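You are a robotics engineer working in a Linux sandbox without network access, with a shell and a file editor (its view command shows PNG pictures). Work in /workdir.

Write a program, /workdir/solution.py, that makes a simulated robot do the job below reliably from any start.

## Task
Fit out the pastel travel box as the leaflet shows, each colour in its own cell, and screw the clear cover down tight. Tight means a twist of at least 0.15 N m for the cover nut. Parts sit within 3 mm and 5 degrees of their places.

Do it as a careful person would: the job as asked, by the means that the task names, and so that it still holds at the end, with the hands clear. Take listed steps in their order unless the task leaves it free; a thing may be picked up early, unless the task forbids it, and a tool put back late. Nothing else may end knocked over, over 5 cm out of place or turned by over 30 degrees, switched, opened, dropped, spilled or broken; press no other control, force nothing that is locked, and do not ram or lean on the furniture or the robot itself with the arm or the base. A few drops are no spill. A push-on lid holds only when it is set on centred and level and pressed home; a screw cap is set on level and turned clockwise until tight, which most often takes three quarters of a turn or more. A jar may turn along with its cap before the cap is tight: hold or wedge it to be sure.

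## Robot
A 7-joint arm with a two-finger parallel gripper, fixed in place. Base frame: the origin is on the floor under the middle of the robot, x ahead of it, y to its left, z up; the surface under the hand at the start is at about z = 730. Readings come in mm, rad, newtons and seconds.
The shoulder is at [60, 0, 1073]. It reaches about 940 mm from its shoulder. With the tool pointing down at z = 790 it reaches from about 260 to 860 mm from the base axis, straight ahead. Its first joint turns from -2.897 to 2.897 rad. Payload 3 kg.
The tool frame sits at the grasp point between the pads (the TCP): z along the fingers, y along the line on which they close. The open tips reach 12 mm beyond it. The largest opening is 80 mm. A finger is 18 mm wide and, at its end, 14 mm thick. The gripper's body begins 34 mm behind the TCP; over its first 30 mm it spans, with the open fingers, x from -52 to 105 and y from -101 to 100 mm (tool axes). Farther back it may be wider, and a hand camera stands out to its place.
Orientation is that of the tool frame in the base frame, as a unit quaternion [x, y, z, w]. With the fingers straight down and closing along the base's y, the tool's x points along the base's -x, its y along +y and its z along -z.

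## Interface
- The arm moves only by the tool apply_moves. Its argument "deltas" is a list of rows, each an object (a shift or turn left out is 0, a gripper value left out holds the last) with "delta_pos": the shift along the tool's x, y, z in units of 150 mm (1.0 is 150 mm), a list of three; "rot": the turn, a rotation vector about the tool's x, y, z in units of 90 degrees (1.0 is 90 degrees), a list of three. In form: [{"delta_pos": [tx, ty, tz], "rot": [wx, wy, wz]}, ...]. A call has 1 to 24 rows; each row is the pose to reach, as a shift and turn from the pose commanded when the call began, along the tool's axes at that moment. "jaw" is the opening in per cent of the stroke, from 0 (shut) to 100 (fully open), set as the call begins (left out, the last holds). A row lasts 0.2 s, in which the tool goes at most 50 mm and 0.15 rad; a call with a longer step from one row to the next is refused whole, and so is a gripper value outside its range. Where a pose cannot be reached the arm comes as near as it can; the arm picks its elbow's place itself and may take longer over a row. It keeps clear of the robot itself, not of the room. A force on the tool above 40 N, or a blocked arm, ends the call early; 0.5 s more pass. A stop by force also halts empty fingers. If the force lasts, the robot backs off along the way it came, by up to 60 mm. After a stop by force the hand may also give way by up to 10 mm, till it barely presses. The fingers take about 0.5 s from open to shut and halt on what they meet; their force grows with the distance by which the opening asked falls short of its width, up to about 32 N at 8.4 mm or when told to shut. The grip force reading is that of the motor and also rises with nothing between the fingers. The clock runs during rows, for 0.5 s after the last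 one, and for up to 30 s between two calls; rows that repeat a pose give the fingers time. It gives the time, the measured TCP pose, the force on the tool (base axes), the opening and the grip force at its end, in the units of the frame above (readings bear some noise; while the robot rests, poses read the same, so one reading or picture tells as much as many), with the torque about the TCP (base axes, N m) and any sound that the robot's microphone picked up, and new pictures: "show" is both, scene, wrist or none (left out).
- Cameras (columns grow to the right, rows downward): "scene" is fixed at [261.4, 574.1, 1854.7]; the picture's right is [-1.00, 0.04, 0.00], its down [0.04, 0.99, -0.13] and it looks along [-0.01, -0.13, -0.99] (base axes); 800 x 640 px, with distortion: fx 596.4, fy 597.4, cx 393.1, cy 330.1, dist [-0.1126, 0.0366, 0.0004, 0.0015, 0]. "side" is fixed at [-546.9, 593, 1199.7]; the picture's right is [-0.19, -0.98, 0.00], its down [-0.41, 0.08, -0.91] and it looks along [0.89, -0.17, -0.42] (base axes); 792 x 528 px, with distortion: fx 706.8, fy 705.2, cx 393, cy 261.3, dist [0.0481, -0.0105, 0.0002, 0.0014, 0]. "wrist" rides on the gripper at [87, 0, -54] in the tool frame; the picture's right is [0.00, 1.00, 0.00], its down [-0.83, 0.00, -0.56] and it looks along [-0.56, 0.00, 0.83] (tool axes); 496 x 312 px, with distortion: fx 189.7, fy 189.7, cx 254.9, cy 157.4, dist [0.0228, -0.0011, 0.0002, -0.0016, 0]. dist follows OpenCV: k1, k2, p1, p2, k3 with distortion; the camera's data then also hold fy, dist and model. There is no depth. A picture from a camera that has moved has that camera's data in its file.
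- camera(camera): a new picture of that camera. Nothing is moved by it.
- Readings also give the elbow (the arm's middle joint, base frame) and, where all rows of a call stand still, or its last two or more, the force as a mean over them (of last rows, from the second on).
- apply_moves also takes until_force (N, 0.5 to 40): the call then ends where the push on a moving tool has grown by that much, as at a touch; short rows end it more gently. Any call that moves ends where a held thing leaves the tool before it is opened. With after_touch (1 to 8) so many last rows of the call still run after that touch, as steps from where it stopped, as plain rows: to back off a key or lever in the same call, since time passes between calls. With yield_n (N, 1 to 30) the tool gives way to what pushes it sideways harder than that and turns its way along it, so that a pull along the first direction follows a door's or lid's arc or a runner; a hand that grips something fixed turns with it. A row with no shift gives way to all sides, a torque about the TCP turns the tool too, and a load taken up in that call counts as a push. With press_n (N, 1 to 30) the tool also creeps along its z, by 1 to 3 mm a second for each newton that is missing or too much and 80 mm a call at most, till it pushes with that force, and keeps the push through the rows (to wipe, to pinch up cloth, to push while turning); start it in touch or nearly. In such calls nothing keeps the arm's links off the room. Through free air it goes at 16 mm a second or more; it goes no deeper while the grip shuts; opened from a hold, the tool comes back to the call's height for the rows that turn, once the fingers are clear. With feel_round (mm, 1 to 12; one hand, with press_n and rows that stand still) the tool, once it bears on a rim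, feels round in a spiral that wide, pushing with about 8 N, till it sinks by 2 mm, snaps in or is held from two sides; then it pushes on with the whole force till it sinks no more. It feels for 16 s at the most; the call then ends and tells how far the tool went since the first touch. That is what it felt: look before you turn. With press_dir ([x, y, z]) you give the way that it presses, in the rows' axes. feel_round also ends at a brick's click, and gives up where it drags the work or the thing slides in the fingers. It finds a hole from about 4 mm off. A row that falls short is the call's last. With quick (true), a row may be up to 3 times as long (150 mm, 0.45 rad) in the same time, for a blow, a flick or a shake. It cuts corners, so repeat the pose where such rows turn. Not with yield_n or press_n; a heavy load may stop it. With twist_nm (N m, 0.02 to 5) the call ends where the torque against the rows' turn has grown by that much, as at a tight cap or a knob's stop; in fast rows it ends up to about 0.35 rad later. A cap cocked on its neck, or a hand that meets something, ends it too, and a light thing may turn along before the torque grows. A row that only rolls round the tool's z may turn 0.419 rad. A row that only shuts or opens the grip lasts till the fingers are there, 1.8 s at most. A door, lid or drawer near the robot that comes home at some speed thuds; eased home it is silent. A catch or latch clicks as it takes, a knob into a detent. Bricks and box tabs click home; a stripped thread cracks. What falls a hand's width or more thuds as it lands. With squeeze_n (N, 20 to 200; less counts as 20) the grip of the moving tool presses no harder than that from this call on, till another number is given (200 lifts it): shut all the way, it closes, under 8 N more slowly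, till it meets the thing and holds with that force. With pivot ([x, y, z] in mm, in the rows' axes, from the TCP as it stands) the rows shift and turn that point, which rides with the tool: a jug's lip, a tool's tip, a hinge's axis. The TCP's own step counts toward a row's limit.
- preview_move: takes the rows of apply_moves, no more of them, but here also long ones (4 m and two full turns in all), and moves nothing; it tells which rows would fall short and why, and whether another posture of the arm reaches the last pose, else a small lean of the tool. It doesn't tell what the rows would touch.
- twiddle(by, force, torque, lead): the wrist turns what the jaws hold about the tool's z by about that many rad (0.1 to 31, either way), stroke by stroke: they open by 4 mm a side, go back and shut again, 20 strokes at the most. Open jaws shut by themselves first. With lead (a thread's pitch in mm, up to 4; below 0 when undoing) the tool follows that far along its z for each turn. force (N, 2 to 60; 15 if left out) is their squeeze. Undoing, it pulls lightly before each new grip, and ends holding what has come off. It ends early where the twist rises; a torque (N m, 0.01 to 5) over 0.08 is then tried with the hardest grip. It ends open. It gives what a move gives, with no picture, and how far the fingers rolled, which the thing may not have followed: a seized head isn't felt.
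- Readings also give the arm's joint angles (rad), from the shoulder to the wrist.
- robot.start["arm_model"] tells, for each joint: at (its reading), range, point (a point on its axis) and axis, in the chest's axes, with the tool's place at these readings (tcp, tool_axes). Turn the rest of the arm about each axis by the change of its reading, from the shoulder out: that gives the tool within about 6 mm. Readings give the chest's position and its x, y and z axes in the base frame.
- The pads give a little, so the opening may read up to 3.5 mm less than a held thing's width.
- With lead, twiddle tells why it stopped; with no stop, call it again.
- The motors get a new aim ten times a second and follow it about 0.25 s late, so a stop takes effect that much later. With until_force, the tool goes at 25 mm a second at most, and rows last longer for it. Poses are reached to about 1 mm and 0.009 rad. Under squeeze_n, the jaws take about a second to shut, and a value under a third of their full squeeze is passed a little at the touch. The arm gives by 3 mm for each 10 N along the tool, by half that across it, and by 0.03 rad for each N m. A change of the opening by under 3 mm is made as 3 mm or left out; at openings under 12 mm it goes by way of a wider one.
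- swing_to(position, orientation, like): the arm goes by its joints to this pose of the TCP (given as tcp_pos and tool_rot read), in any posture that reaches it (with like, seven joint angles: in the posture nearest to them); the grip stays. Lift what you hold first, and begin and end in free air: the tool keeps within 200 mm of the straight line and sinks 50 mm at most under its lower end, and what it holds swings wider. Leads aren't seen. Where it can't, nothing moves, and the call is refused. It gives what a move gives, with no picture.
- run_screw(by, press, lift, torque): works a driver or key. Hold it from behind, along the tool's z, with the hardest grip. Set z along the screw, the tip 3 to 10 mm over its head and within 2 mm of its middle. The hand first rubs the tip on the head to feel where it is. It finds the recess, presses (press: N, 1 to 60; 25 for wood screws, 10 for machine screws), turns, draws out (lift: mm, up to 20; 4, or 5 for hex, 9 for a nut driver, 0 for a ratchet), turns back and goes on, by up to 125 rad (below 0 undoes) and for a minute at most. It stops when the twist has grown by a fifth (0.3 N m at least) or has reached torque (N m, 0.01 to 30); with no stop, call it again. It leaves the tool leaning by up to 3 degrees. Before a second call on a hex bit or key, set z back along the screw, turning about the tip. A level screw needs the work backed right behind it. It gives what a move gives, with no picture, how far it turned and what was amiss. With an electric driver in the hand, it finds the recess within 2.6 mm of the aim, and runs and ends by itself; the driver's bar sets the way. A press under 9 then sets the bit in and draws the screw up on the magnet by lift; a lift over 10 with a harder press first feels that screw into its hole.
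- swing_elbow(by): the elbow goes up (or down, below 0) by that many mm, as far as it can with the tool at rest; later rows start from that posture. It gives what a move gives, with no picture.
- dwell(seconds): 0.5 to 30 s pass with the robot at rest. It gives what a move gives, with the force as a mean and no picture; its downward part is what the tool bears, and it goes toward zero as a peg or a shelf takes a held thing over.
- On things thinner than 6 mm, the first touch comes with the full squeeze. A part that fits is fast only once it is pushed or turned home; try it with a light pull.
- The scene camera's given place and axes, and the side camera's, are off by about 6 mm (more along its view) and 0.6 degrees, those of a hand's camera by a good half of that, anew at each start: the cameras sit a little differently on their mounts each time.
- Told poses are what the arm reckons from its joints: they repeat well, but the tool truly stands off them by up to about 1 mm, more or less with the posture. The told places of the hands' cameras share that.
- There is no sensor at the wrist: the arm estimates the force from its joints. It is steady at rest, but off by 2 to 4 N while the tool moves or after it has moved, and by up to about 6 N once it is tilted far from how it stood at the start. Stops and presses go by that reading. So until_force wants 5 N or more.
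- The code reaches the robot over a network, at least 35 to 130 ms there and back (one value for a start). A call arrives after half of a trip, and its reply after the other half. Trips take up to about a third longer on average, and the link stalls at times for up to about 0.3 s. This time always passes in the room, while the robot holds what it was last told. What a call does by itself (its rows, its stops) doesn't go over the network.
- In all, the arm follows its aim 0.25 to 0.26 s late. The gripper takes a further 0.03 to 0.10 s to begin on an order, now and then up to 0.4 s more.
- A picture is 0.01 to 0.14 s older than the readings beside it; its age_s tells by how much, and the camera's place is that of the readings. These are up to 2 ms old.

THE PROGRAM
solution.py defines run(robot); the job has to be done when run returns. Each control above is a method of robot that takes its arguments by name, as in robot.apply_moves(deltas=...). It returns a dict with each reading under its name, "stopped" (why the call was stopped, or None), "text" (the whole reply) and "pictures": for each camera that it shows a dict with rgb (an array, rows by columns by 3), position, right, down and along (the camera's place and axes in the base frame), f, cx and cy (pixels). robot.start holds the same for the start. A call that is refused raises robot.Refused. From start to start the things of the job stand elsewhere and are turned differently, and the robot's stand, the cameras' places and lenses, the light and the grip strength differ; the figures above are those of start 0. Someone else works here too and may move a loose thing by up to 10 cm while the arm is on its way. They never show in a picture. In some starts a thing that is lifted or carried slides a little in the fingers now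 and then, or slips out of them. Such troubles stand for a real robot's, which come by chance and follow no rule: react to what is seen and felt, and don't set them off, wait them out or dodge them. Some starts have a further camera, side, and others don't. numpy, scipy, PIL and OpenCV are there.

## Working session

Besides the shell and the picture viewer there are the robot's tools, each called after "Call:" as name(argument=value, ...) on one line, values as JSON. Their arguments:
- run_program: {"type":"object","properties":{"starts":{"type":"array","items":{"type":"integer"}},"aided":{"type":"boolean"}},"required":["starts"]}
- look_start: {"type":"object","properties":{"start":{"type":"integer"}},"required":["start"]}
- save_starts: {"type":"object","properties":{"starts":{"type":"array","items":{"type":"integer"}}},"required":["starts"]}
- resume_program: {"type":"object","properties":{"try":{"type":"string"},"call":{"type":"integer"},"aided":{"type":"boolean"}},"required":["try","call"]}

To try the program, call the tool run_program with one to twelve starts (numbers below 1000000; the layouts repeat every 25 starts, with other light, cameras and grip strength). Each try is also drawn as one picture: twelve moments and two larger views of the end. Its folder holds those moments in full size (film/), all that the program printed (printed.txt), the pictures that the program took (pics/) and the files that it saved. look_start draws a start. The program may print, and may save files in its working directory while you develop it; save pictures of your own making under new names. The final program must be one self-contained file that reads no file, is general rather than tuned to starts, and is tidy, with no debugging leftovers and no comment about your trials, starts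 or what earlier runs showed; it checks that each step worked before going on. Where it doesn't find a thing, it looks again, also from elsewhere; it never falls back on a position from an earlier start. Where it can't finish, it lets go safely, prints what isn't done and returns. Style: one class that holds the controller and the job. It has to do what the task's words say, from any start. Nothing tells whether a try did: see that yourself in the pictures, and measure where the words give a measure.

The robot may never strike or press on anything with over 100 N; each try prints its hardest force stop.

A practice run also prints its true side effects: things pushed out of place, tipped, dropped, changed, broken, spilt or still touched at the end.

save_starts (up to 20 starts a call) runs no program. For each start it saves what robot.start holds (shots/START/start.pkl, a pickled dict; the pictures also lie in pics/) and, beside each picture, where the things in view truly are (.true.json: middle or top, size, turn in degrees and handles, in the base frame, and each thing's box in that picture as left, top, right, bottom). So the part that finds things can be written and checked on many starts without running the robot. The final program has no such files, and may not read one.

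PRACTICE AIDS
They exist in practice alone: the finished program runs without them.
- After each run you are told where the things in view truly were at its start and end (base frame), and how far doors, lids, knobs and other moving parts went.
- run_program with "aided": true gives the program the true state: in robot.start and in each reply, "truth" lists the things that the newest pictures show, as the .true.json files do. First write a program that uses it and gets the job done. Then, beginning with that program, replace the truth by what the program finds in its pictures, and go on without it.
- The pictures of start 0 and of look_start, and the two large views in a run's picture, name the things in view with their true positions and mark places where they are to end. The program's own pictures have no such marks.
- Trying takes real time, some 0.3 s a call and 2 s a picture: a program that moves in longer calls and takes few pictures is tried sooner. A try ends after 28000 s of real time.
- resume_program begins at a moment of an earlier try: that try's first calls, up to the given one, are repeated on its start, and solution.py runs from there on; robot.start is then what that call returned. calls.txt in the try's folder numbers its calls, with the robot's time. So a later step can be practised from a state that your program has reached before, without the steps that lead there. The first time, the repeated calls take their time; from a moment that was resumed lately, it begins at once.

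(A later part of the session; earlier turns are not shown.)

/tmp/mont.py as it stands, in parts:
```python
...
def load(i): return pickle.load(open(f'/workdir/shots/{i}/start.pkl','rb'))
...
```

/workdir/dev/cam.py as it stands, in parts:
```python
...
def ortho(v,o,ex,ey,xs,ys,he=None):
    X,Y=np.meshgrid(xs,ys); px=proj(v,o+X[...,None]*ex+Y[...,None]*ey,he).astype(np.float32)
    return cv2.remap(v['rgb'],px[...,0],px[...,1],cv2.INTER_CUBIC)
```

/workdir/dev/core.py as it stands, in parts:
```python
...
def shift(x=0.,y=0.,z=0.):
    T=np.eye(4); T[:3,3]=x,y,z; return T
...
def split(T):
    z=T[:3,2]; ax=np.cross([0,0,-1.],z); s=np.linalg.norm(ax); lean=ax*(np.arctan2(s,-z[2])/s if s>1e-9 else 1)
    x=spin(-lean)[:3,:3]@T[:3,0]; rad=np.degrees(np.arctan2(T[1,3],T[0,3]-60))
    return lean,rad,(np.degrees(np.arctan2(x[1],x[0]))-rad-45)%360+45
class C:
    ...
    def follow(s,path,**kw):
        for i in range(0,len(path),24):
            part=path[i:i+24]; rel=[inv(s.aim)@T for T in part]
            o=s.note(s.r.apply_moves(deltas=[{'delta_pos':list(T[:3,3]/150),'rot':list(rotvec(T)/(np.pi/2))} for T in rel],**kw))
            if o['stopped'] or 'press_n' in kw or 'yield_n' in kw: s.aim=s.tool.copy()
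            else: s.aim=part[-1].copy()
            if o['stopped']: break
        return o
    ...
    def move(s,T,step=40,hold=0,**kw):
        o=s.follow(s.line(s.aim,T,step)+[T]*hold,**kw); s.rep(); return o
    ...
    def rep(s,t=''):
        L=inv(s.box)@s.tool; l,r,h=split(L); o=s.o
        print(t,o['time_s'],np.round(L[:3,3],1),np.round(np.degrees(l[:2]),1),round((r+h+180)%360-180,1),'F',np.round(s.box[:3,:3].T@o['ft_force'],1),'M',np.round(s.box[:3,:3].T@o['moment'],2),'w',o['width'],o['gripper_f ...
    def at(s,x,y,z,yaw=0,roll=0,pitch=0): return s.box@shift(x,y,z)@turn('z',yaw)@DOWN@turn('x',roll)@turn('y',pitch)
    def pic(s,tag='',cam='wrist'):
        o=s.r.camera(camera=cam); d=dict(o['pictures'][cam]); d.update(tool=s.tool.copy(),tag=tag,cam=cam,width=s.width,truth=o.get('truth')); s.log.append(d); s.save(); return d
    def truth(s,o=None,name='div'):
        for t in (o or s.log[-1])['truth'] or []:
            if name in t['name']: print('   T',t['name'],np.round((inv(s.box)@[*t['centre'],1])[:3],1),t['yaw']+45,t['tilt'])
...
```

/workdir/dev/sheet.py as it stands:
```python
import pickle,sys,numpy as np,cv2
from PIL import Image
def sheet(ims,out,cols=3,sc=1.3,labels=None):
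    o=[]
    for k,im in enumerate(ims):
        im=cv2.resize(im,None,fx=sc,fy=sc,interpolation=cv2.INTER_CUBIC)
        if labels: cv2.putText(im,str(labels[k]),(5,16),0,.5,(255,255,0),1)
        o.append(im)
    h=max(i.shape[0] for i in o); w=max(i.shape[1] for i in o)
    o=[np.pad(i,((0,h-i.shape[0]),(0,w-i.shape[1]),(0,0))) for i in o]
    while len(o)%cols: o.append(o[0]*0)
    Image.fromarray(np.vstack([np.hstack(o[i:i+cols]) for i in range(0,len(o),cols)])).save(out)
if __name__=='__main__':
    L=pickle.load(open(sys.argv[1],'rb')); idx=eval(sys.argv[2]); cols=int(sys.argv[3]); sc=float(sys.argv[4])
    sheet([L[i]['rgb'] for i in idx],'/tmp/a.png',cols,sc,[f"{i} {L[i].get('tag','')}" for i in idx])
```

Call:
run_program(starts=[0], aided=true)

```text
start 0: the program ran to its end; ended at 18 s after 20 calls; force stops 0; side effects: tb short2 is still touched; picture: runs/007_start0/film.png
truly, at the start (base frame, mm): pastel travel box middle [429.0, 387.0, 764.0], turned -45.0 degrees; short divider middle [203.0, 771.0, 745.0], turned 126.0 degrees; short divider middle [448.0, 571.0, 747.0], turned -45.0 degrees; short divider middle [593.0, 404.0, 747.0], turned -45.0 degrees; long divider middle [327.0, 284.0, 747.0], turned -45.0 degrees; long divider middle [352.0, 310.0, 747.0], turned -45.0 degrees; jumbo pastel middle [215.0, 587.0, 748.0], turned -46.0 degrees; jumbo pastel middle [98.0, 517.0, 748.0], turned 58.0 degrees; jumbo pastel middle [150.0, 436.0, 748.0], turned 30.0 degrees; jumbo pastel middle [122.0, 667.0, 748.0], turned -89.0 degrees; jumbo pastel middle [51.0, 560.0, 748.0], turned 67.0 degrees; jumbo pastel middle [375.0, 713.0, 748.0], turned -93.0 degrees; jumbo pastel middle [175.0, 634.0, 748.0], turned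 51.0 degrees; jumbo pastel middle [315.0, 571.0, 748.0], turned -49.0 degrees; jumbo pastel middle [186.0, 525.0, 748.0], turned -101.0 degrees; jumbo pastel middle [273.0, 696.0, 748.0], turned -106.0 degrees
truly, at the end (base frame, mm): pastel travel box middle [430.0, 387.0, 764.0], turned -45.0 degrees; short divider middle [203.0, 771.0, 745.0], turned 126.0 degrees; short divider middle [448.0, 571.0, 747.0], turned -45.0 degrees; short divider middle [481.0, 348.0, 755.0], turned 45.0 degrees; long divider middle [327.0, 284.0, 747.0], turned -45.0 degrees; long divider middle [352.0, 310.0, 747.0], turned -45.0 degrees; jumbo pastel middle [215.0, 587.0, 748.0], turned -46.0 degrees; jumbo pastel middle [98.0, 517.0, 748.0], turned 58.0 degrees; jumbo pastel middle [150.0, 436.0, 748.0], turned 30.0 degrees; jumbo pastel middle [122.0, 667.0, 748.0], turned -89.0 degrees; jumbo pastel middle [51.0, 560.0, 748.0], turned 67.0 degrees; jumbo pastel middle [376.0, 714.0, 748.0], turned -93.0 degrees; jumbo pastel middle [175.0, 634.0, 748.0], turned 51.0 degrees; jumbo pastel middle [316.0, 571.0, 748.0], turned -49.0 degrees; jumbo pastel middle [186.0, 525.0, 748.0], turned -101.0 degrees; jumbo pastel middle [273.0, 696.0, 748.0], turned -106.0 degrees
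6] [16.5  0. ] -180.0 F [-1.  -8.5  1.9] M [ 0.05 -0.06  0.12] w 3.4 32.1  []
   T short divider [-430.2  102.4    6.3] 171.0 8
   T short divider [-115.5  133.8    8.3] 0.0 0
   T short divider [105.8 117.3   8.3] 0.0 16
   T long divider [   1.6 -154.8    8.3] 0.0 0
   T long divider [   0.9 -118.8    8.3] 0.0 0
 8.5 [104.3 118.5  28.7] [17.   0.1] 180.0 F [-0.6  0.2 -0.8] M [-0.01  0.02  0.05] w 3.4 32.6  []
   T short divider [-430.2  102.4    6.3] 171.0 8
   T short divider [-115.5  133.8    8.3] 0.0 0
   T short divider [105.1 120.8  19.3] 0.0 16
   T long divider [   1.6 -154.8    8.3] 0.0 0
   T long divider [   0.9 -118.8    8.3] 0.0 0
 9.6 [104.1 117.7  89.1] [16.9  0. ] -179.9 F [-0.6  0.5 -1.3] M [-0.01  0.04  0.09] w 3.4 32.2  []
 10.9 [ 64.5  -0.3 100.3] [-0.2 -0.3] -179.8 F [ 0.5  0.9 -1.8] M [-0.03  0.13  0.02] w 3.4 32.0  []
   T short divider [-430.2  102.4    6.3] 171.0 8
   T short divider [-115.5  133.8    8.3] 0.0 0
   T short divider [65.4 -0.8 90.3] 0.0 1
   T long divider [   1.6 -154.8    8.3] 0.0 0
   T long divider [   0.9 -118.8    8.3] 0.0 0
 14.2 [64.7 -0.5 60.3] [-0.1  0. ] -90.1 F [-0.3 -0.1 -0.3] M [ 0.14 -0.1   0.11] w 3.4 32.0  []
   T short divider [-430.2  102.4    6.3] 171.0 8
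   T short divider [-115.5  133.8    8.3] 0.0 0
   T short divider [65.4 -0.8 50.3] 90.0 0
   T long divider [   1.6 -154.8    8.3] 0.0 0
   T long divider [   0.9 -118.8    8.3] 0.0 0
 15.2 [64.3 -0.  53.1] [0. 0.] -90.3 F [-0.5  1.1  0.8] M [-0.11 -0.15  0.09] w 3.4 31.8  []
   T short divider [-430.2  102.4    6.3] 171.0 8
   T short divider [-115.5  133.8    8.3] 0.0 0
   T short divider [65.4 -0.8 43.3] 90.0 0
   T long divider [   1.6 -154.8    8.3] 0.0 0
   T long divider [   0.9 -118.8    8.3] 0.0 0
 17.7 [64.3 -0.1 26.7] [-0.1  0. ] -90.3 F [0.  0.  0.6] M [ 0.06 -0.04  0.09] w 3.4 31.9  []
   T short divider [-430.2  102.4    6.3] 171.0 8
   T short divider [-115.5  133.8    8.3] 0.0 0
   T short divider [65.4 -0.8 16.3] 90.0 0
   T long divider [   1.6 -154.8    8.3] 0.0 0
   T long divider [   0.9 -118.8    8.3] 0.0 0
time_s: 17.7
tcp_pos: [480.7, 349.2, 765.4]
tool_rot: [-0.381, 0.924, 0.0, -0.001]
ft_force: [0.0, 0.0, 0.6]
moment: [0.02, -0.07, 0.09]
width: 3.4
gripper_force: 31.9
joint angles: [0.572, 0.564, 0.105, 2.192, -0.148, 0.393, 0.016]
elbow: [255.9, 136.1, 1296.0]
joints allow a turn about the tool's z of: [2.793, -4.189]
chest position: [-0.1, -0.1, 1073.1]
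chest axes: [[1.0, 0.0, 0.0], [0.0, 1.0, 0.0], [0.0, 0.0, 1.0]]
```

```bash
cd /workdir; head -20 runs/007_start0/printed.txt; python3 dev/sheet.py runs/007_start0/log.pkl "range(0,9)" 3 1.3
```

```text
 2.0 [  0.2   0.5 200. ] [-0.3  0. ] 179.8 F [-1.1 -0.6  0. ] M [-0.02 -0.08 -0.02] w 14.4 0.0  []
[ 5.60056459e-17  2.92371705e-01 -9.56304756e-01]
 3.7 [103.9 117.5  79.5] [16.9 -0.1] 180.0 F [ 0.5  0.2 -0.1] M [-0.08  0.06  0.13] w 14.4 0.0  []
 4.7 [104.3 117.9  34.3] [17.  -0.1] -179.9 F [ 0.5 -0.5  0.9] M [0.06 0.02 0.11] w 14.4 0.0  []
 5.9 [104.1 117.5  19.5] [17.2  0. ] -179.9 F [ 0.6 -0.4  2.5] M [0.15 0.05 0.1 ] w 14.4 0.0  []
 7.1 [104.2 115.2  18.6] [16.5  0. ] -180.0 F [-1.  -8.5  1.9] M [ 0.05 -0.06  0.12] w 3.4 32.1  []
   T short divider [-430.2  102.4    6.3] 171.0 8
   T short divider [-115.5  133.8    8.3] 0.0 0
   T short divider [105.8 117.3   8.3] 0.0 16
   T long divider [   1.6 -154.8    8.3] 0.0 0
   T long divider [   0.9 -118.8    8.3] 0.0 0
 8.5 [104.3 118.5  28.7] [17.   0.1] 180.0 F [-0.6  0.2 -0.8] M [-0.01  0.02  0.05] w 3.4 32.6  []
   T short divider [-430.2  102.4    6.3] 171.0 8
   T short divider [-115.5  133.8    8.3] 0.0 0
   T short divider [105.1 120.8  19.3] 0.0 16
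   T long divider [   1.6 -154.8    8.3] 0.0 0
   T long divider [   0.9 -118.8    8.3] 0.0 0
 9.6 [104.1 117.7  89.1] [16.9  0. ] -179.9 F [-0.6  0.5 -1.3] M [-0.01  0.04  0.09] w 3.4 32.2  []
 10.9 [ 64.5  -0.3 100.3] [-0.2 -0.3] -179.8 F [ 0.5  0.9 -1.8] M [-0.03  0.13  0.02] w 3.4 32.0  []
   T short divider [-430.2  102.4    6.3] 171.0 8
```

View /tmp/a.png

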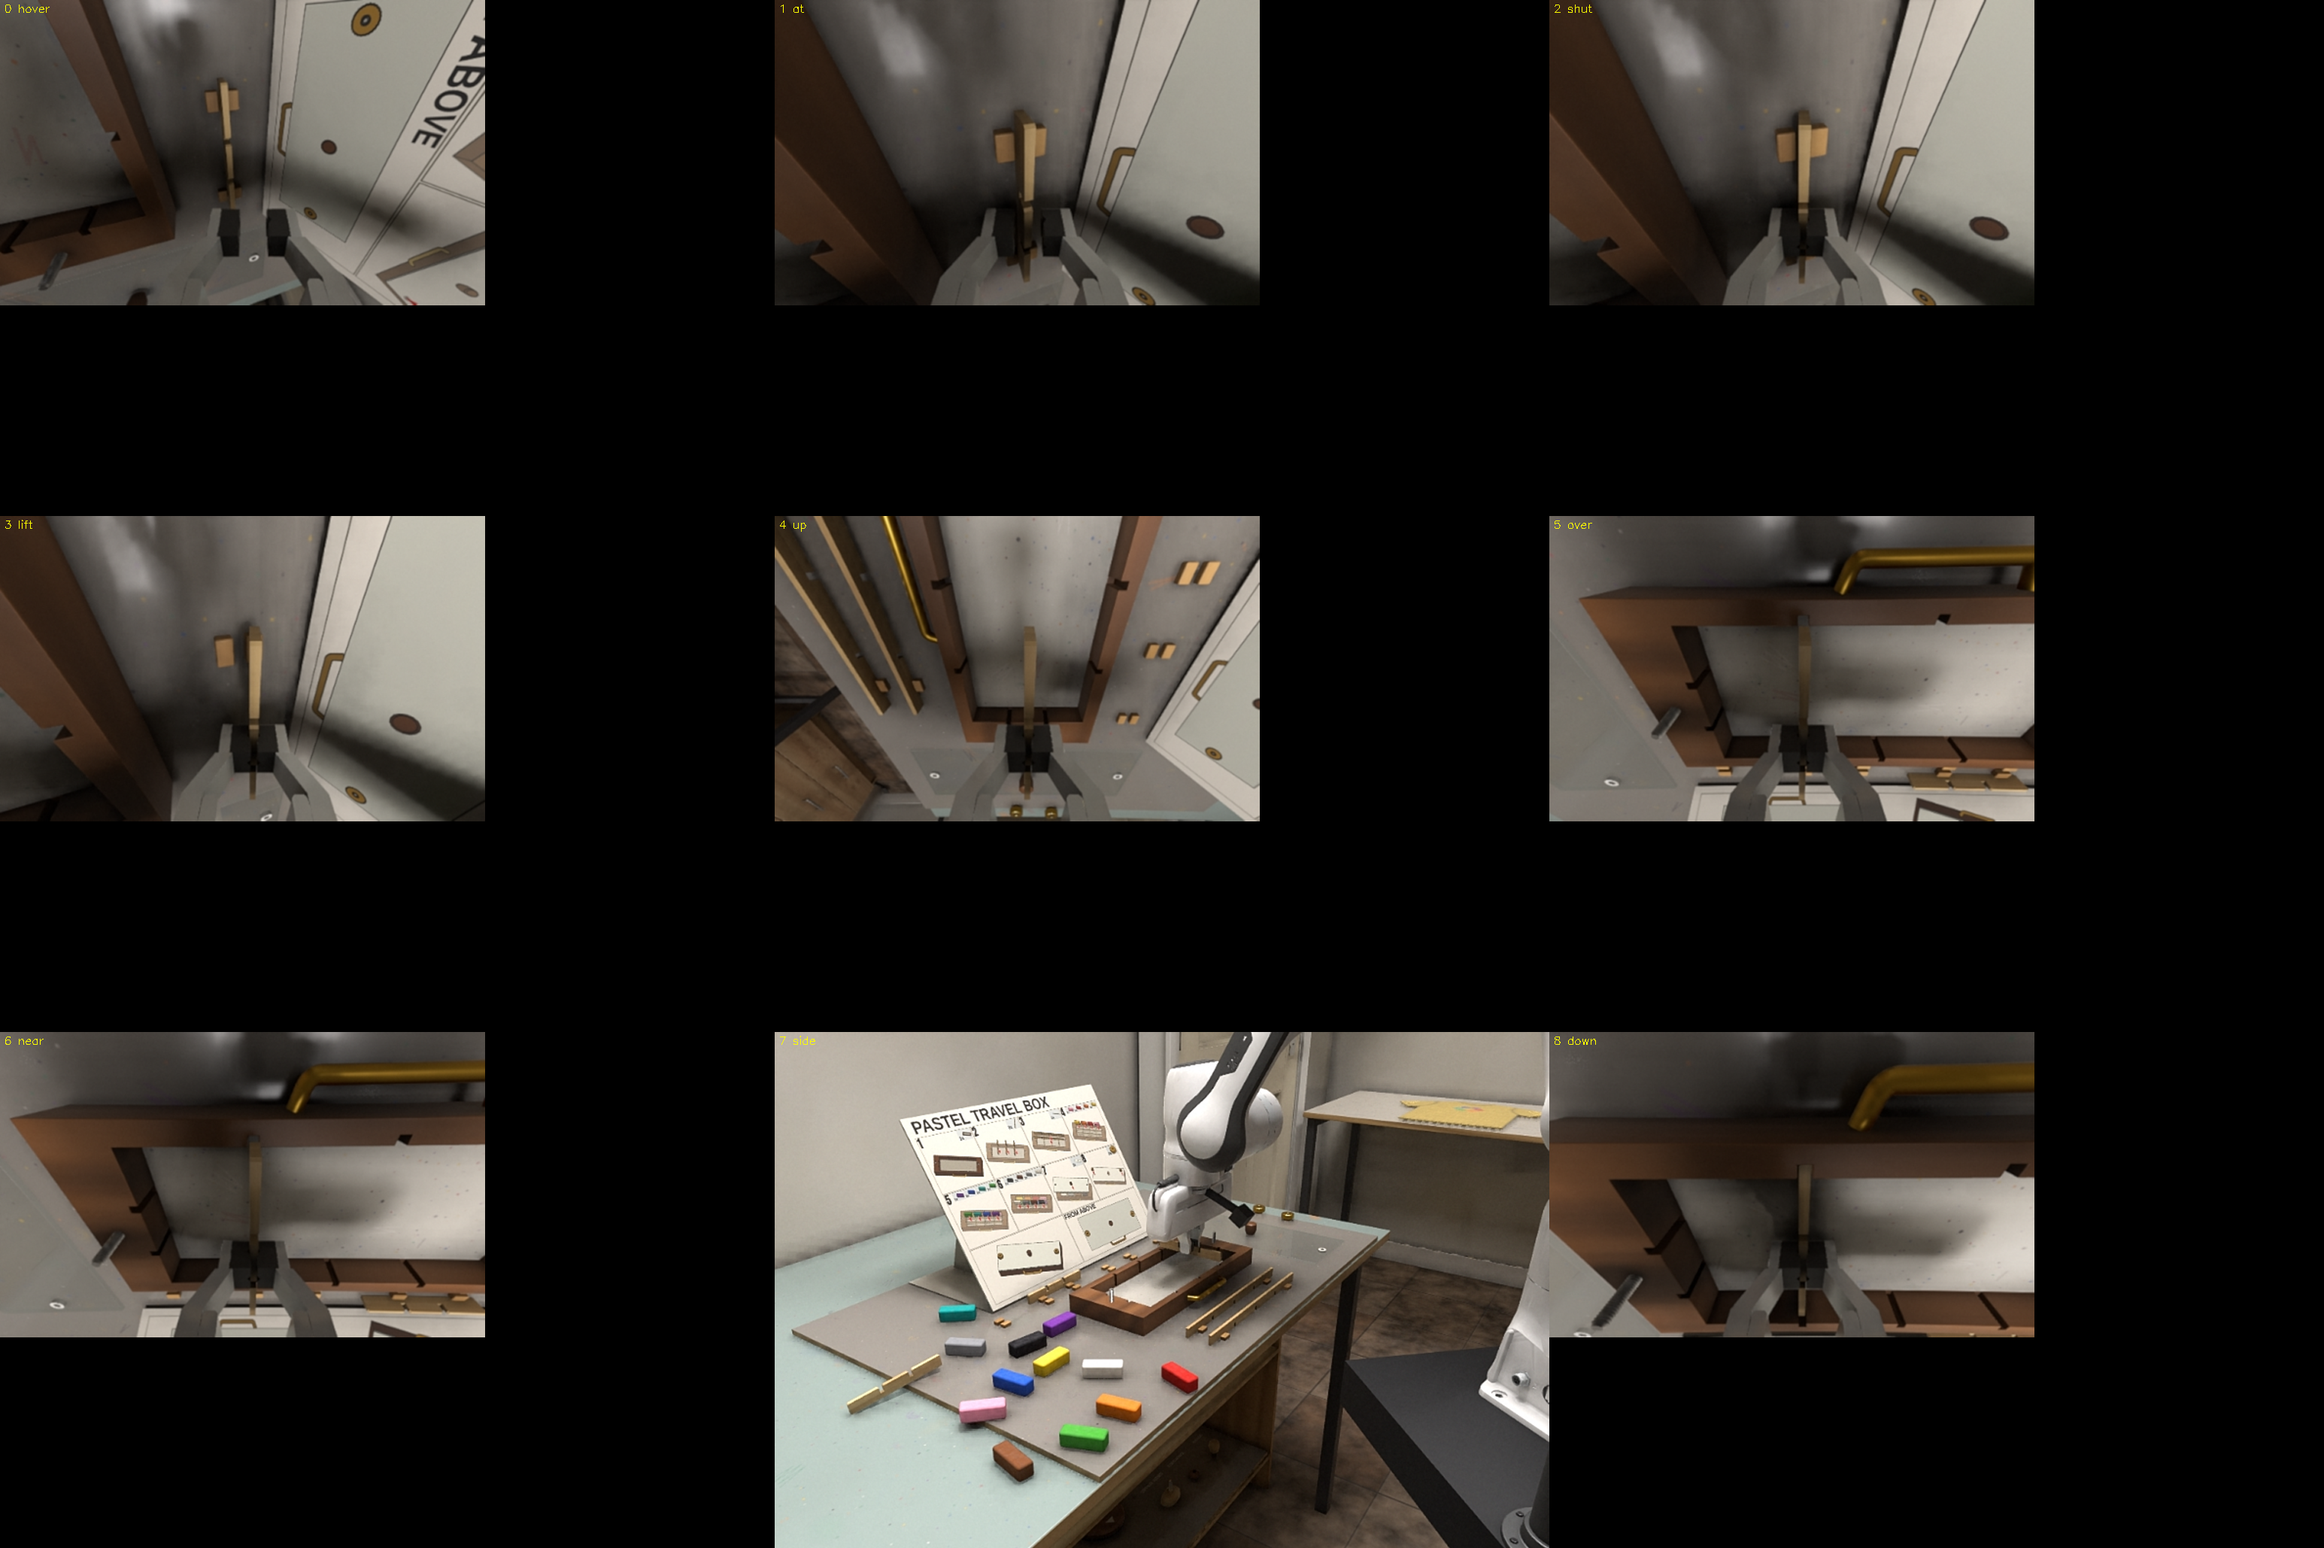

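```bash
cd /workdir; cat runs/007_start0/calls.txt | tr '\n' ';'; cat > dev/x2.py <<'E'
def run(robot):
    c=C(robot); rep=c.rep; c.rep=lambda *a:None
    for dx,dy,dw in [(0,0,0),(1,0,0),(-1,0,0),(2,0,0),(-2,0,0),(0,1,0),(0,-1,0),(0,2,0),(0,-2,0),(0,3,0),(0,0,1),(0,0,-1),(0,0,0)]:
        c.move(c.at(64+dx,dy,52,-90+dw),step=10,hold=1); rep(f'{dx,dy,dw} start')
        c.move(c.at(64+dx,dy,30,-90+dw),step=3,until_force=6); rep('    end')
        c.move(shift(0,0,52+738.7-c.aim[2,3])@c.aim,step=10)
    c.pic('a'); c.truth(name='box')
    for dx,dy,dw in [(2,0,0),(-2,2,0),(1,-1,1.5),(0,0,-1.5)]:
        c.move(c.at(64+dx,dy,52,-90+dw),step=10,hold=1); rep(f'{dx,dy,dw} start')
        o=c.move(c.at(64+dx,dy,30,-90+dw),step=3,until_force=6); rep('    end')
        if o['stopped']:
            o=c.follow([c.aim]*3,press_n=10,feel_round=4); rep('    feel'); print(o['text'].split('time_s')[0][:400])
        c.move(shift(0,0,52+738.7-c.aim[2,3])@c.aim,step=10)
        c.pic('a'); c.truth(name='box')
E
cat dev/core.py dev/x2.py > solution.py
```

```text
1 2.0 s apply_moves;2 3.7 s apply_moves;3 3.8 s camera;4 4.7 s apply_moves;5 5.9 s apply_moves;6 5.9 s camera;7 7.1 s apply_moves;8 7.2 s camera;9 8.5 s apply_moves;10 8.6 s camera;11 9.6 s apply_moves;12 10.9 s apply_moves;13 11.0 s camera;14 14.2 s apply_moves;15 14.2 s camera;16 15.2 s apply_moves;17 15.2 s camera;18 15.3 s camera;19 17.7 s apply_moves;20 17.8 s camera;
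```

Call:
resume_program(try="runs/007_start0", call=16, aided=true)

```text
start 0: the program ran to its end; ended at 94 s after 60 calls; force stops 0; side effects: tb short2 is still touched; picture: runs/008_start0/film.png
truly, at the start (base frame, mm): pastel travel box middle [429.0, 387.0, 764.0], turned -45.0 degrees; short divider middle [203.0, 771.0, 745.0], turned 126.0 degrees; short divider middle [448.0, 571.0, 747.0], turned -45.0 degrees; short divider middle [593.0, 404.0, 747.0], turned -45.0 degrees; long divider middle [327.0, 284.0, 747.0], turned -45.0 degrees; long divider middle [352.0, 310.0, 747.0], turned -45.0 degrees; jumbo pastel middle [215.0, 587.0, 748.0], turned -46.0 degrees; jumbo pastel middle [98.0, 517.0, 748.0], turned 58.0 degrees; jumbo pastel middle [150.0, 436.0, 748.0], turned 30.0 degrees; jumbo pastel middle [122.0, 667.0, 748.0], turned -89.0 degrees; jumbo pastel middle [51.0, 560.0, 748.0], turned 67.0 degrees; jumbo pastel middle [375.0, 713.0, 748.0], turned -93.0 degrees; jumbo pastel middle [175.0, 634.0, 748.0], turned 51.0 degrees; jumbo pastel middle [315.0, 571.0, 748.0], turned -49.0 degrees; jumbo pastel middle [186.0, 525.0, 748.0], turned -101.0 degrees; jumbo pastel middle [273.0, 696.0, 748.0], turned -106.0 degrees
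truly, at the end (base frame, mm): pastel travel box middle [429.0, 386.0, 764.0], turned -46.0 degrees; short divider middle [203.0, 771.0, 745.0], turned 126.0 degrees; short divider middle [448.0, 572.0, 747.0], turned -45.0 degrees; short divider middle [480.0, 347.0, 777.0], turned 44.0 degrees; long divider middle [327.0, 284.0, 747.0], turned -45.0 degrees; long divider middle [352.0, 310.0, 747.0], turned -45.0 degrees; jumbo pastel middle [215.0, 587.0, 748.0], turned -46.0 degrees; jumbo pastel middle [98.0, 517.0, 748.0], turned 58.0 degrees; jumbo pastel middle [150.0, 436.0, 748.0], turned 30.0 degrees; jumbo pastel middle [122.0, 667.0, 748.0], turned -89.0 degrees; jumbo pastel middle [51.0, 560.0, 748.0], turned 67.0 degrees; jumbo pastel middle [376.0, 714.0, 748.0], turned -93.0 degrees; jumbo pastel middle [175.0, 634.0, 748.0], turned 51.0 degrees; jumbo pastel middle [316.0, 571.0, 748.0], turned -49.0 degrees; jumbo pastel middle [186.0, 525.0, 748.0], turned -101.0 degrees; jumbo pastel middle [273.0, 696.0, 748.0], turned -106.0 degrees
0.04 0.15 0.05] w 3.4 32.0  []
    end 55.0 [64.  -1.3 45.5] [ 0.2 -0.1] -90.6 F [-0.8  0.7 -0.8] M [-0.14  0.    0.11] w 3.4 32.0 stopped in row 4: the force on the tool changed by as much as was aske []
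(0, 0, 0) start 56.7 [63.9  0.  52.2] [ 0.3 -0.1] -90.1 F [-0.1 -0.4 -1.6] M [ 0.02 -0.08 -0.01] w 3.4 31.8  []
    end 58.9 [64.3  0.3 29.9] [ 0.2 -0.1] -90.0 F [-0.3  0.4  0.6] M [-0.06  0.04  0.09] w 3.4 32.0  []
   T pastel travel box [ 1.  -9.9 25.3] 0.0 0
(2, 0, 0) start 61.1 [65.4  0.1 52. ] [ 0.3 -0.1] -90.0 F [-0.8 -0.5 -0.9] M [ 0.26 -0.02  0.01] w 3.0 31.7  []
    end 62.4 [65.6  0.3 49.9] [ 0.9 -0.1] -89.8 F [-0.8  1.2  1.2] M [ 0.05 -0.02  0.11] w 3.0 32.3 stopped in row 4: the force on the tool changed by as much as was aske []
    feel 66.1 [65.3  0.  28.6] [ 0.6 -0.1] -90.3 F [-0.2 -0.4 -0.2] M [ 0.11 -0.04  0.19] w 3.0 32.3 stopped in row 3: it sank and bears again, or is held from two sides;  []

   T pastel travel box [ 2.4 -9.9 25.3] 0.0 0
(-2, 2, 0) start 68.3 [62.2  2.2 51.4] [-0.1  0. ] -89.9 F [ 0.6  0.4 -1.8] M [ 0.02  0.08 -0.06] w 3.0 32.2  []
    end 69.5 [62.3  2.7 50.3] [ 0.2 -0.1] -89.8 F [-0.1  0.7 -0.5] M [-0.04 -0.04 -0.08] w 3.0 32.5 stopped in row 3: the force on the tool changed by as much as was aske []
    feel 75.0 [61.9  2.8 39.8] [ 9. -0.] -89.7 F [-0.6 -2.   2.6] M [ 0.11 -0.04  0.06] w 3.0 32.0 stopped in row 3: it sank and bears again, or is held from two sides;  []

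   T pastel travel box [ 1.7 -9.2 25.3] 0.0 0
(1, -1, 1.5) start 77.2 [64.6 -0.8 51.9] [ 0.3 -0.1] -88.7 F [-1.3  0.4 -1.3] M [-0.03 -0.07 -0.03] w 3.0 31.8  []
    end 78.3 [64.4 -0.5 49.3] [ 0.3 -0.1] -88.7 F [ 0.2 -0.8 -1.4] M [0.16 0.13 0.05] w 3.0 31.7 stopped in row 3: the force on the tool changed by as much as was aske []
    feel 81.3 [64.5 -1.3 41. ] [2.6 0.1] -88.8 F [ 0.6 -0.7 -0.1] M [0.08 0.12 0.03] w 3.0 32.1 stopped in row 3: it sank and bears again, or is held from two sides;  []

   T pastel travel box [  3.1 -10.6  25.3] 0.0 0
(0, 0, -1.5) start 83.3 [64.3 -0.  51.3] [-0.2 -0.2] -91.4 F [ 1.1 -0.8 -1.1] M [ 0.08 -0.16  0.15] w 3.0 32.0  []
    end 84.9 [64.5  0.  42.8] [-0.3 -0.1] -91.4 F [ 0.6  0.2 -0.8] M [-0.06 -0.07  0.17] w 3.0 31.9 stopped in row 5: the force on the tool changed by as much as was aske []
    feel 92.5 [64.5 -0.5 29.5] [-5.2  0.3] -91.0 F [ 0.9 -0.9  0.8] M [0.01 0.11 0.09] w 3.0 31.8 stopped in row 3: it sank and bears again, or is held from two sides;  []

   T pastel travel box [  1.7 -10.6  25.3] -1.0 0
```

```bash
cd /workdir; head -27 runs/008_start0/printed.txt | cut -c1-130; python3 dev/sheet.py runs/008_start0/log.pkl "range(0,5)" 3 1
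```

```text
(0, 0, 0) start 16.1 [64.  -0.1 52.3] [-0.1  0. ] -89.8 F [-0.8  1.1  0.5] M [-0.02 -0.12  0.09] w 3.4 31.8  []
    end 18.3 [64.3 -0.1 29.8] [-0.1  0. ] -89.8 F [-1.1  2.1  0.3] M [-0.17 -0.17  0.05] w 3.4 32.6  []
(1, 0, 0) start 20.4 [64.5 -0.  52.1] [-0.1  0. ] -89.8 F [ 0.8 -0.3 -2.4] M [-0.01  0.11  0.02] w 3.4 32.2  []
    end 22.6 [64.6  0.  30.5] [0. 0.] -89.8 F [ 1.2 -0.2  0.2] M [0.12 0.06 0.04] w 3.4 31.9  []
(-1, 0, 0) start 24.7 [63.1  0.2 52. ] [-0.1  0. ] -89.8 F [ 0.3  0.6 -1.1] M [-0.07 -0.07  0.01] w 3.4 31.4  []
    end 26.1 [63.1  0.3 47.1] [0. 0.] -89.8 F [ 1.4 -1.1  1.3] M [0.   0.1  0.07] w 3.4 31.9 stopped in row 4: the force on the to
(2, 0, 0) start 27.8 [65.9 -0.3 51.9] [-0.1  0. ] -89.8 F [-0.4 -0.6 -2.6] M [0.11 0.04 0.1 ] w 3.4 32.0  []
    end 29.1 [65.7  0.1 48.2] [0. 0.] -89.8 F [-0.1 -1.1 -1.1] M [0.2  0.08 0.12] w 3.4 32.3 stopped in row 3: the force on the to
(-2, 0, 0) start 30.8 [62.1 -0.2 52.1] [-0.1  0. ] -90.3 F [ 0.4 -0.6  0. ] M [ 0.21 -0.01  0.12] w 3.4 31.9  []
    end 32.1 [62.   0.2 48. ] [-0.1  0. ] -90.3 F [ 0.6 -0.4  1.8] M [0.16 0.06 0.1 ] w 3.4 31.8 stopped in row 4: the force on th
(0, 1, 0) start 33.9 [64.6  0.6 51.7] [-0.1  0. ] -89.9 F [-1.8  0.9 -1.4] M [-0.06 -0.13 -0.01] w 3.4 32.2  []
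    end 36.0 [63.9  0.5 29.3] [-0.1  0. ] -89.8 F [ 0.2 -1.1  0.2] M [0.04 0.06 0.1 ] w 3.4 31.8  []
(0, -1, 0) start 38.1 [64.1 -1.5 51.6] [-0.1  0. ] -89.9 F [-0.4  0.4 -1.6] M [-0.01 -0.13  0.02] w 3.4 32.1  []
    end 39.6 [64.3 -0.6 46.9] [-0.1  0. ] -89.9 F [ 0.5  0.8 -1.3] M [-0.05  0.04  0.12] w 3.4 32.6 stopped in row 4: the force on
(0, 2, 0) start 41.3 [63.5  1.1 51.5] [-0.1  0. ] -89.8 F [-0.1 -0.4 -1.7] M [ 0.08 -0.05 -0.04] w 3.4 32.9  []
    end 42.6 [63.8  1.6 47.9] [0. 0.] -89.8 F [-0.6  0.1  0.1] M [ 0.11 -0.02  0.07] w 3.4 32.0 stopped in row 4: the force on the
(0, -2, 0) start 44.3 [63.7 -2.7 51.3] [ 0.2 -0.2] -90.1 F [-0.6 -0.2 -1.6] M [-0.   -0.1   0.02] w 3.4 32.1  []
    end 45.8 [63.8 -2.9 46.6] [-0.2 -0.3] -90.1 F [ 0.3  0.4 -0.4] M [-0.01  0.07  0.01] w 3.4 32.4 stopped in row 4: the force on
(0, 3, 0) start 47.5 [64.   3.2 52.5] [0.  0.1] -90.1 F [-0.6 -1.3 -1.8] M [ 0.06 -0.09  0.01] w 3.4 32.0  []
    end 48.6 [64.3  3.6 50.3] [0.  0.1] -90.1 F [ 0.1 -0.6 -0.8] M [0.08 0.01 0.02] w 3.4 32.3 stopped in row 3: the force on the 
(0, 0, 1) start 50.3 [63.7  0.1 52.2] [0.  0.1] -89.2 F [ 0.1  0.6 -1.5] M [ 0.05 -0.01  0.06] w 3.4 32.4  []
    end 51.9 [63.7  0.7 44.9] [0.  0.1] -89.2 F [-0.1 -1.3  0.7] M [ 0.09 -0.02  0.01] w 3.4 32.0 stopped in row 5: the force on t
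(0, 0, -1) start 53.6 [64.2 -1.1 52. ] [ 0.3 -0.1] -90.6 F [-0.  -0.3 -2.5] M [0.04 0.15 0.05] w 3.4 32.0  []
    end 55.0 [64.  -1.3 45.5] [ 0.2 -0.1] -90.6 F [-0.8  0.7 -0.8] M [-0.14  0.    0.11] w 3.4 32.0 stopped in row 4: the force on
(0, 0, 0) start 56.7 [63.9  0.  52.2] [ 0.3 -0.1] -90.1 F [-0.1 -0.4 -1.6] M [ 0.02 -0.08 -0.01] w 3.4 31.8  []
    end 58.9 [64.3  0.3 29.9] [ 0.2 -0.1] -90.0 F [-0.3  0.4  0.6] M [-0.06  0.04  0.09] w 3.4 32.0  []
   T pastel travel box [ 1.  -9.9 25.3] 0.0 0
```

View /tmp/a.png

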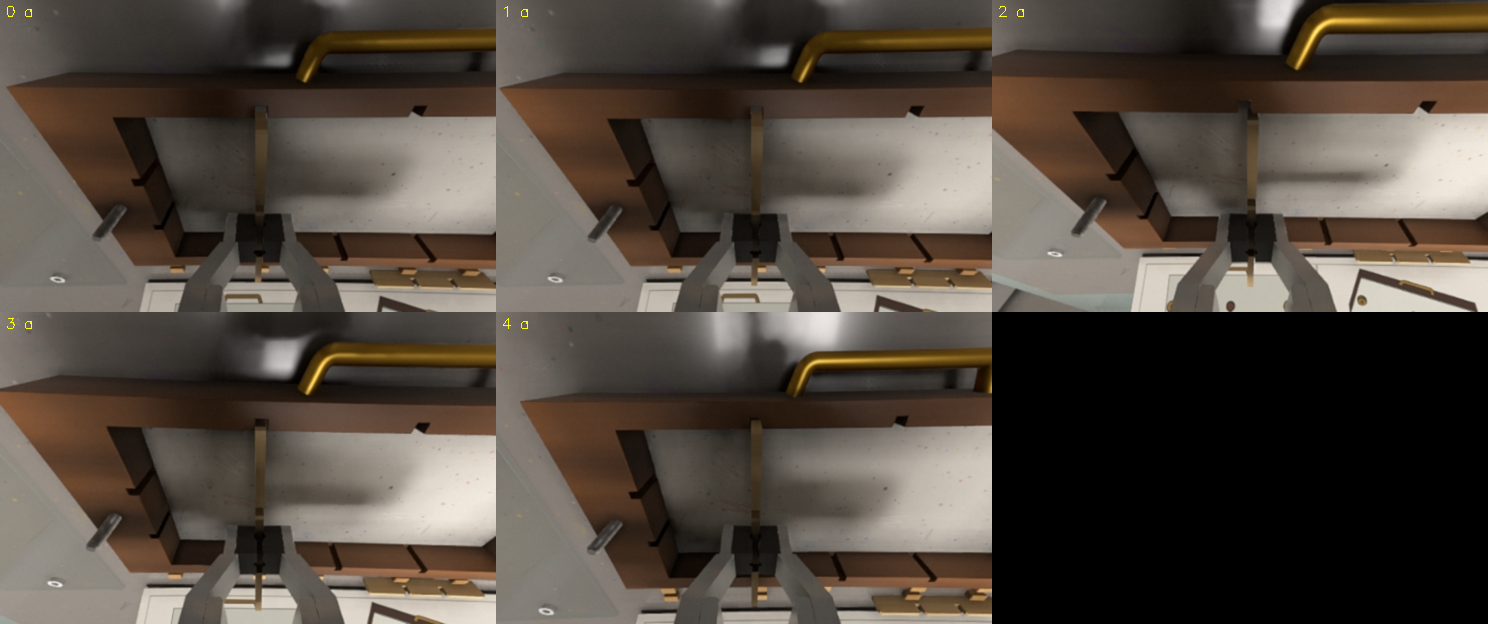

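```bash
cd /workdir; cat > dev/o25.py <<'E'
import sys,json,glob; sys.path.insert(0,'dev')
from cam import *; from sheet import sheet
ims=[]
for k in range(25):
    s=pickle.load(open(f'shots/{k}/start.pkl','rb')); t=[t for f in glob.glob(f'shots/{k}/pics/*true.json') for t in json.load(open(f))['things'] if 'box' in t['name']][0]
    a=np.radians(t['yaw']); X=np.array([np.cos(a),np.sin(a),0]); Y=np.array([-np.sin(a),np.cos(a),0]); c=np.array([*t['centre'][:2],750.])+10*Y
    ims.append(ortho(s['pictures']['scene'],c,X,Y,np.arange(-640,480,2.4),np.arange(260,-240,-2.4)))
sheet(ims,'/tmp/a.png',4,1,list(map(str,range(25))))
E
python3 dev/o25.py
```

```text
(no output)
```

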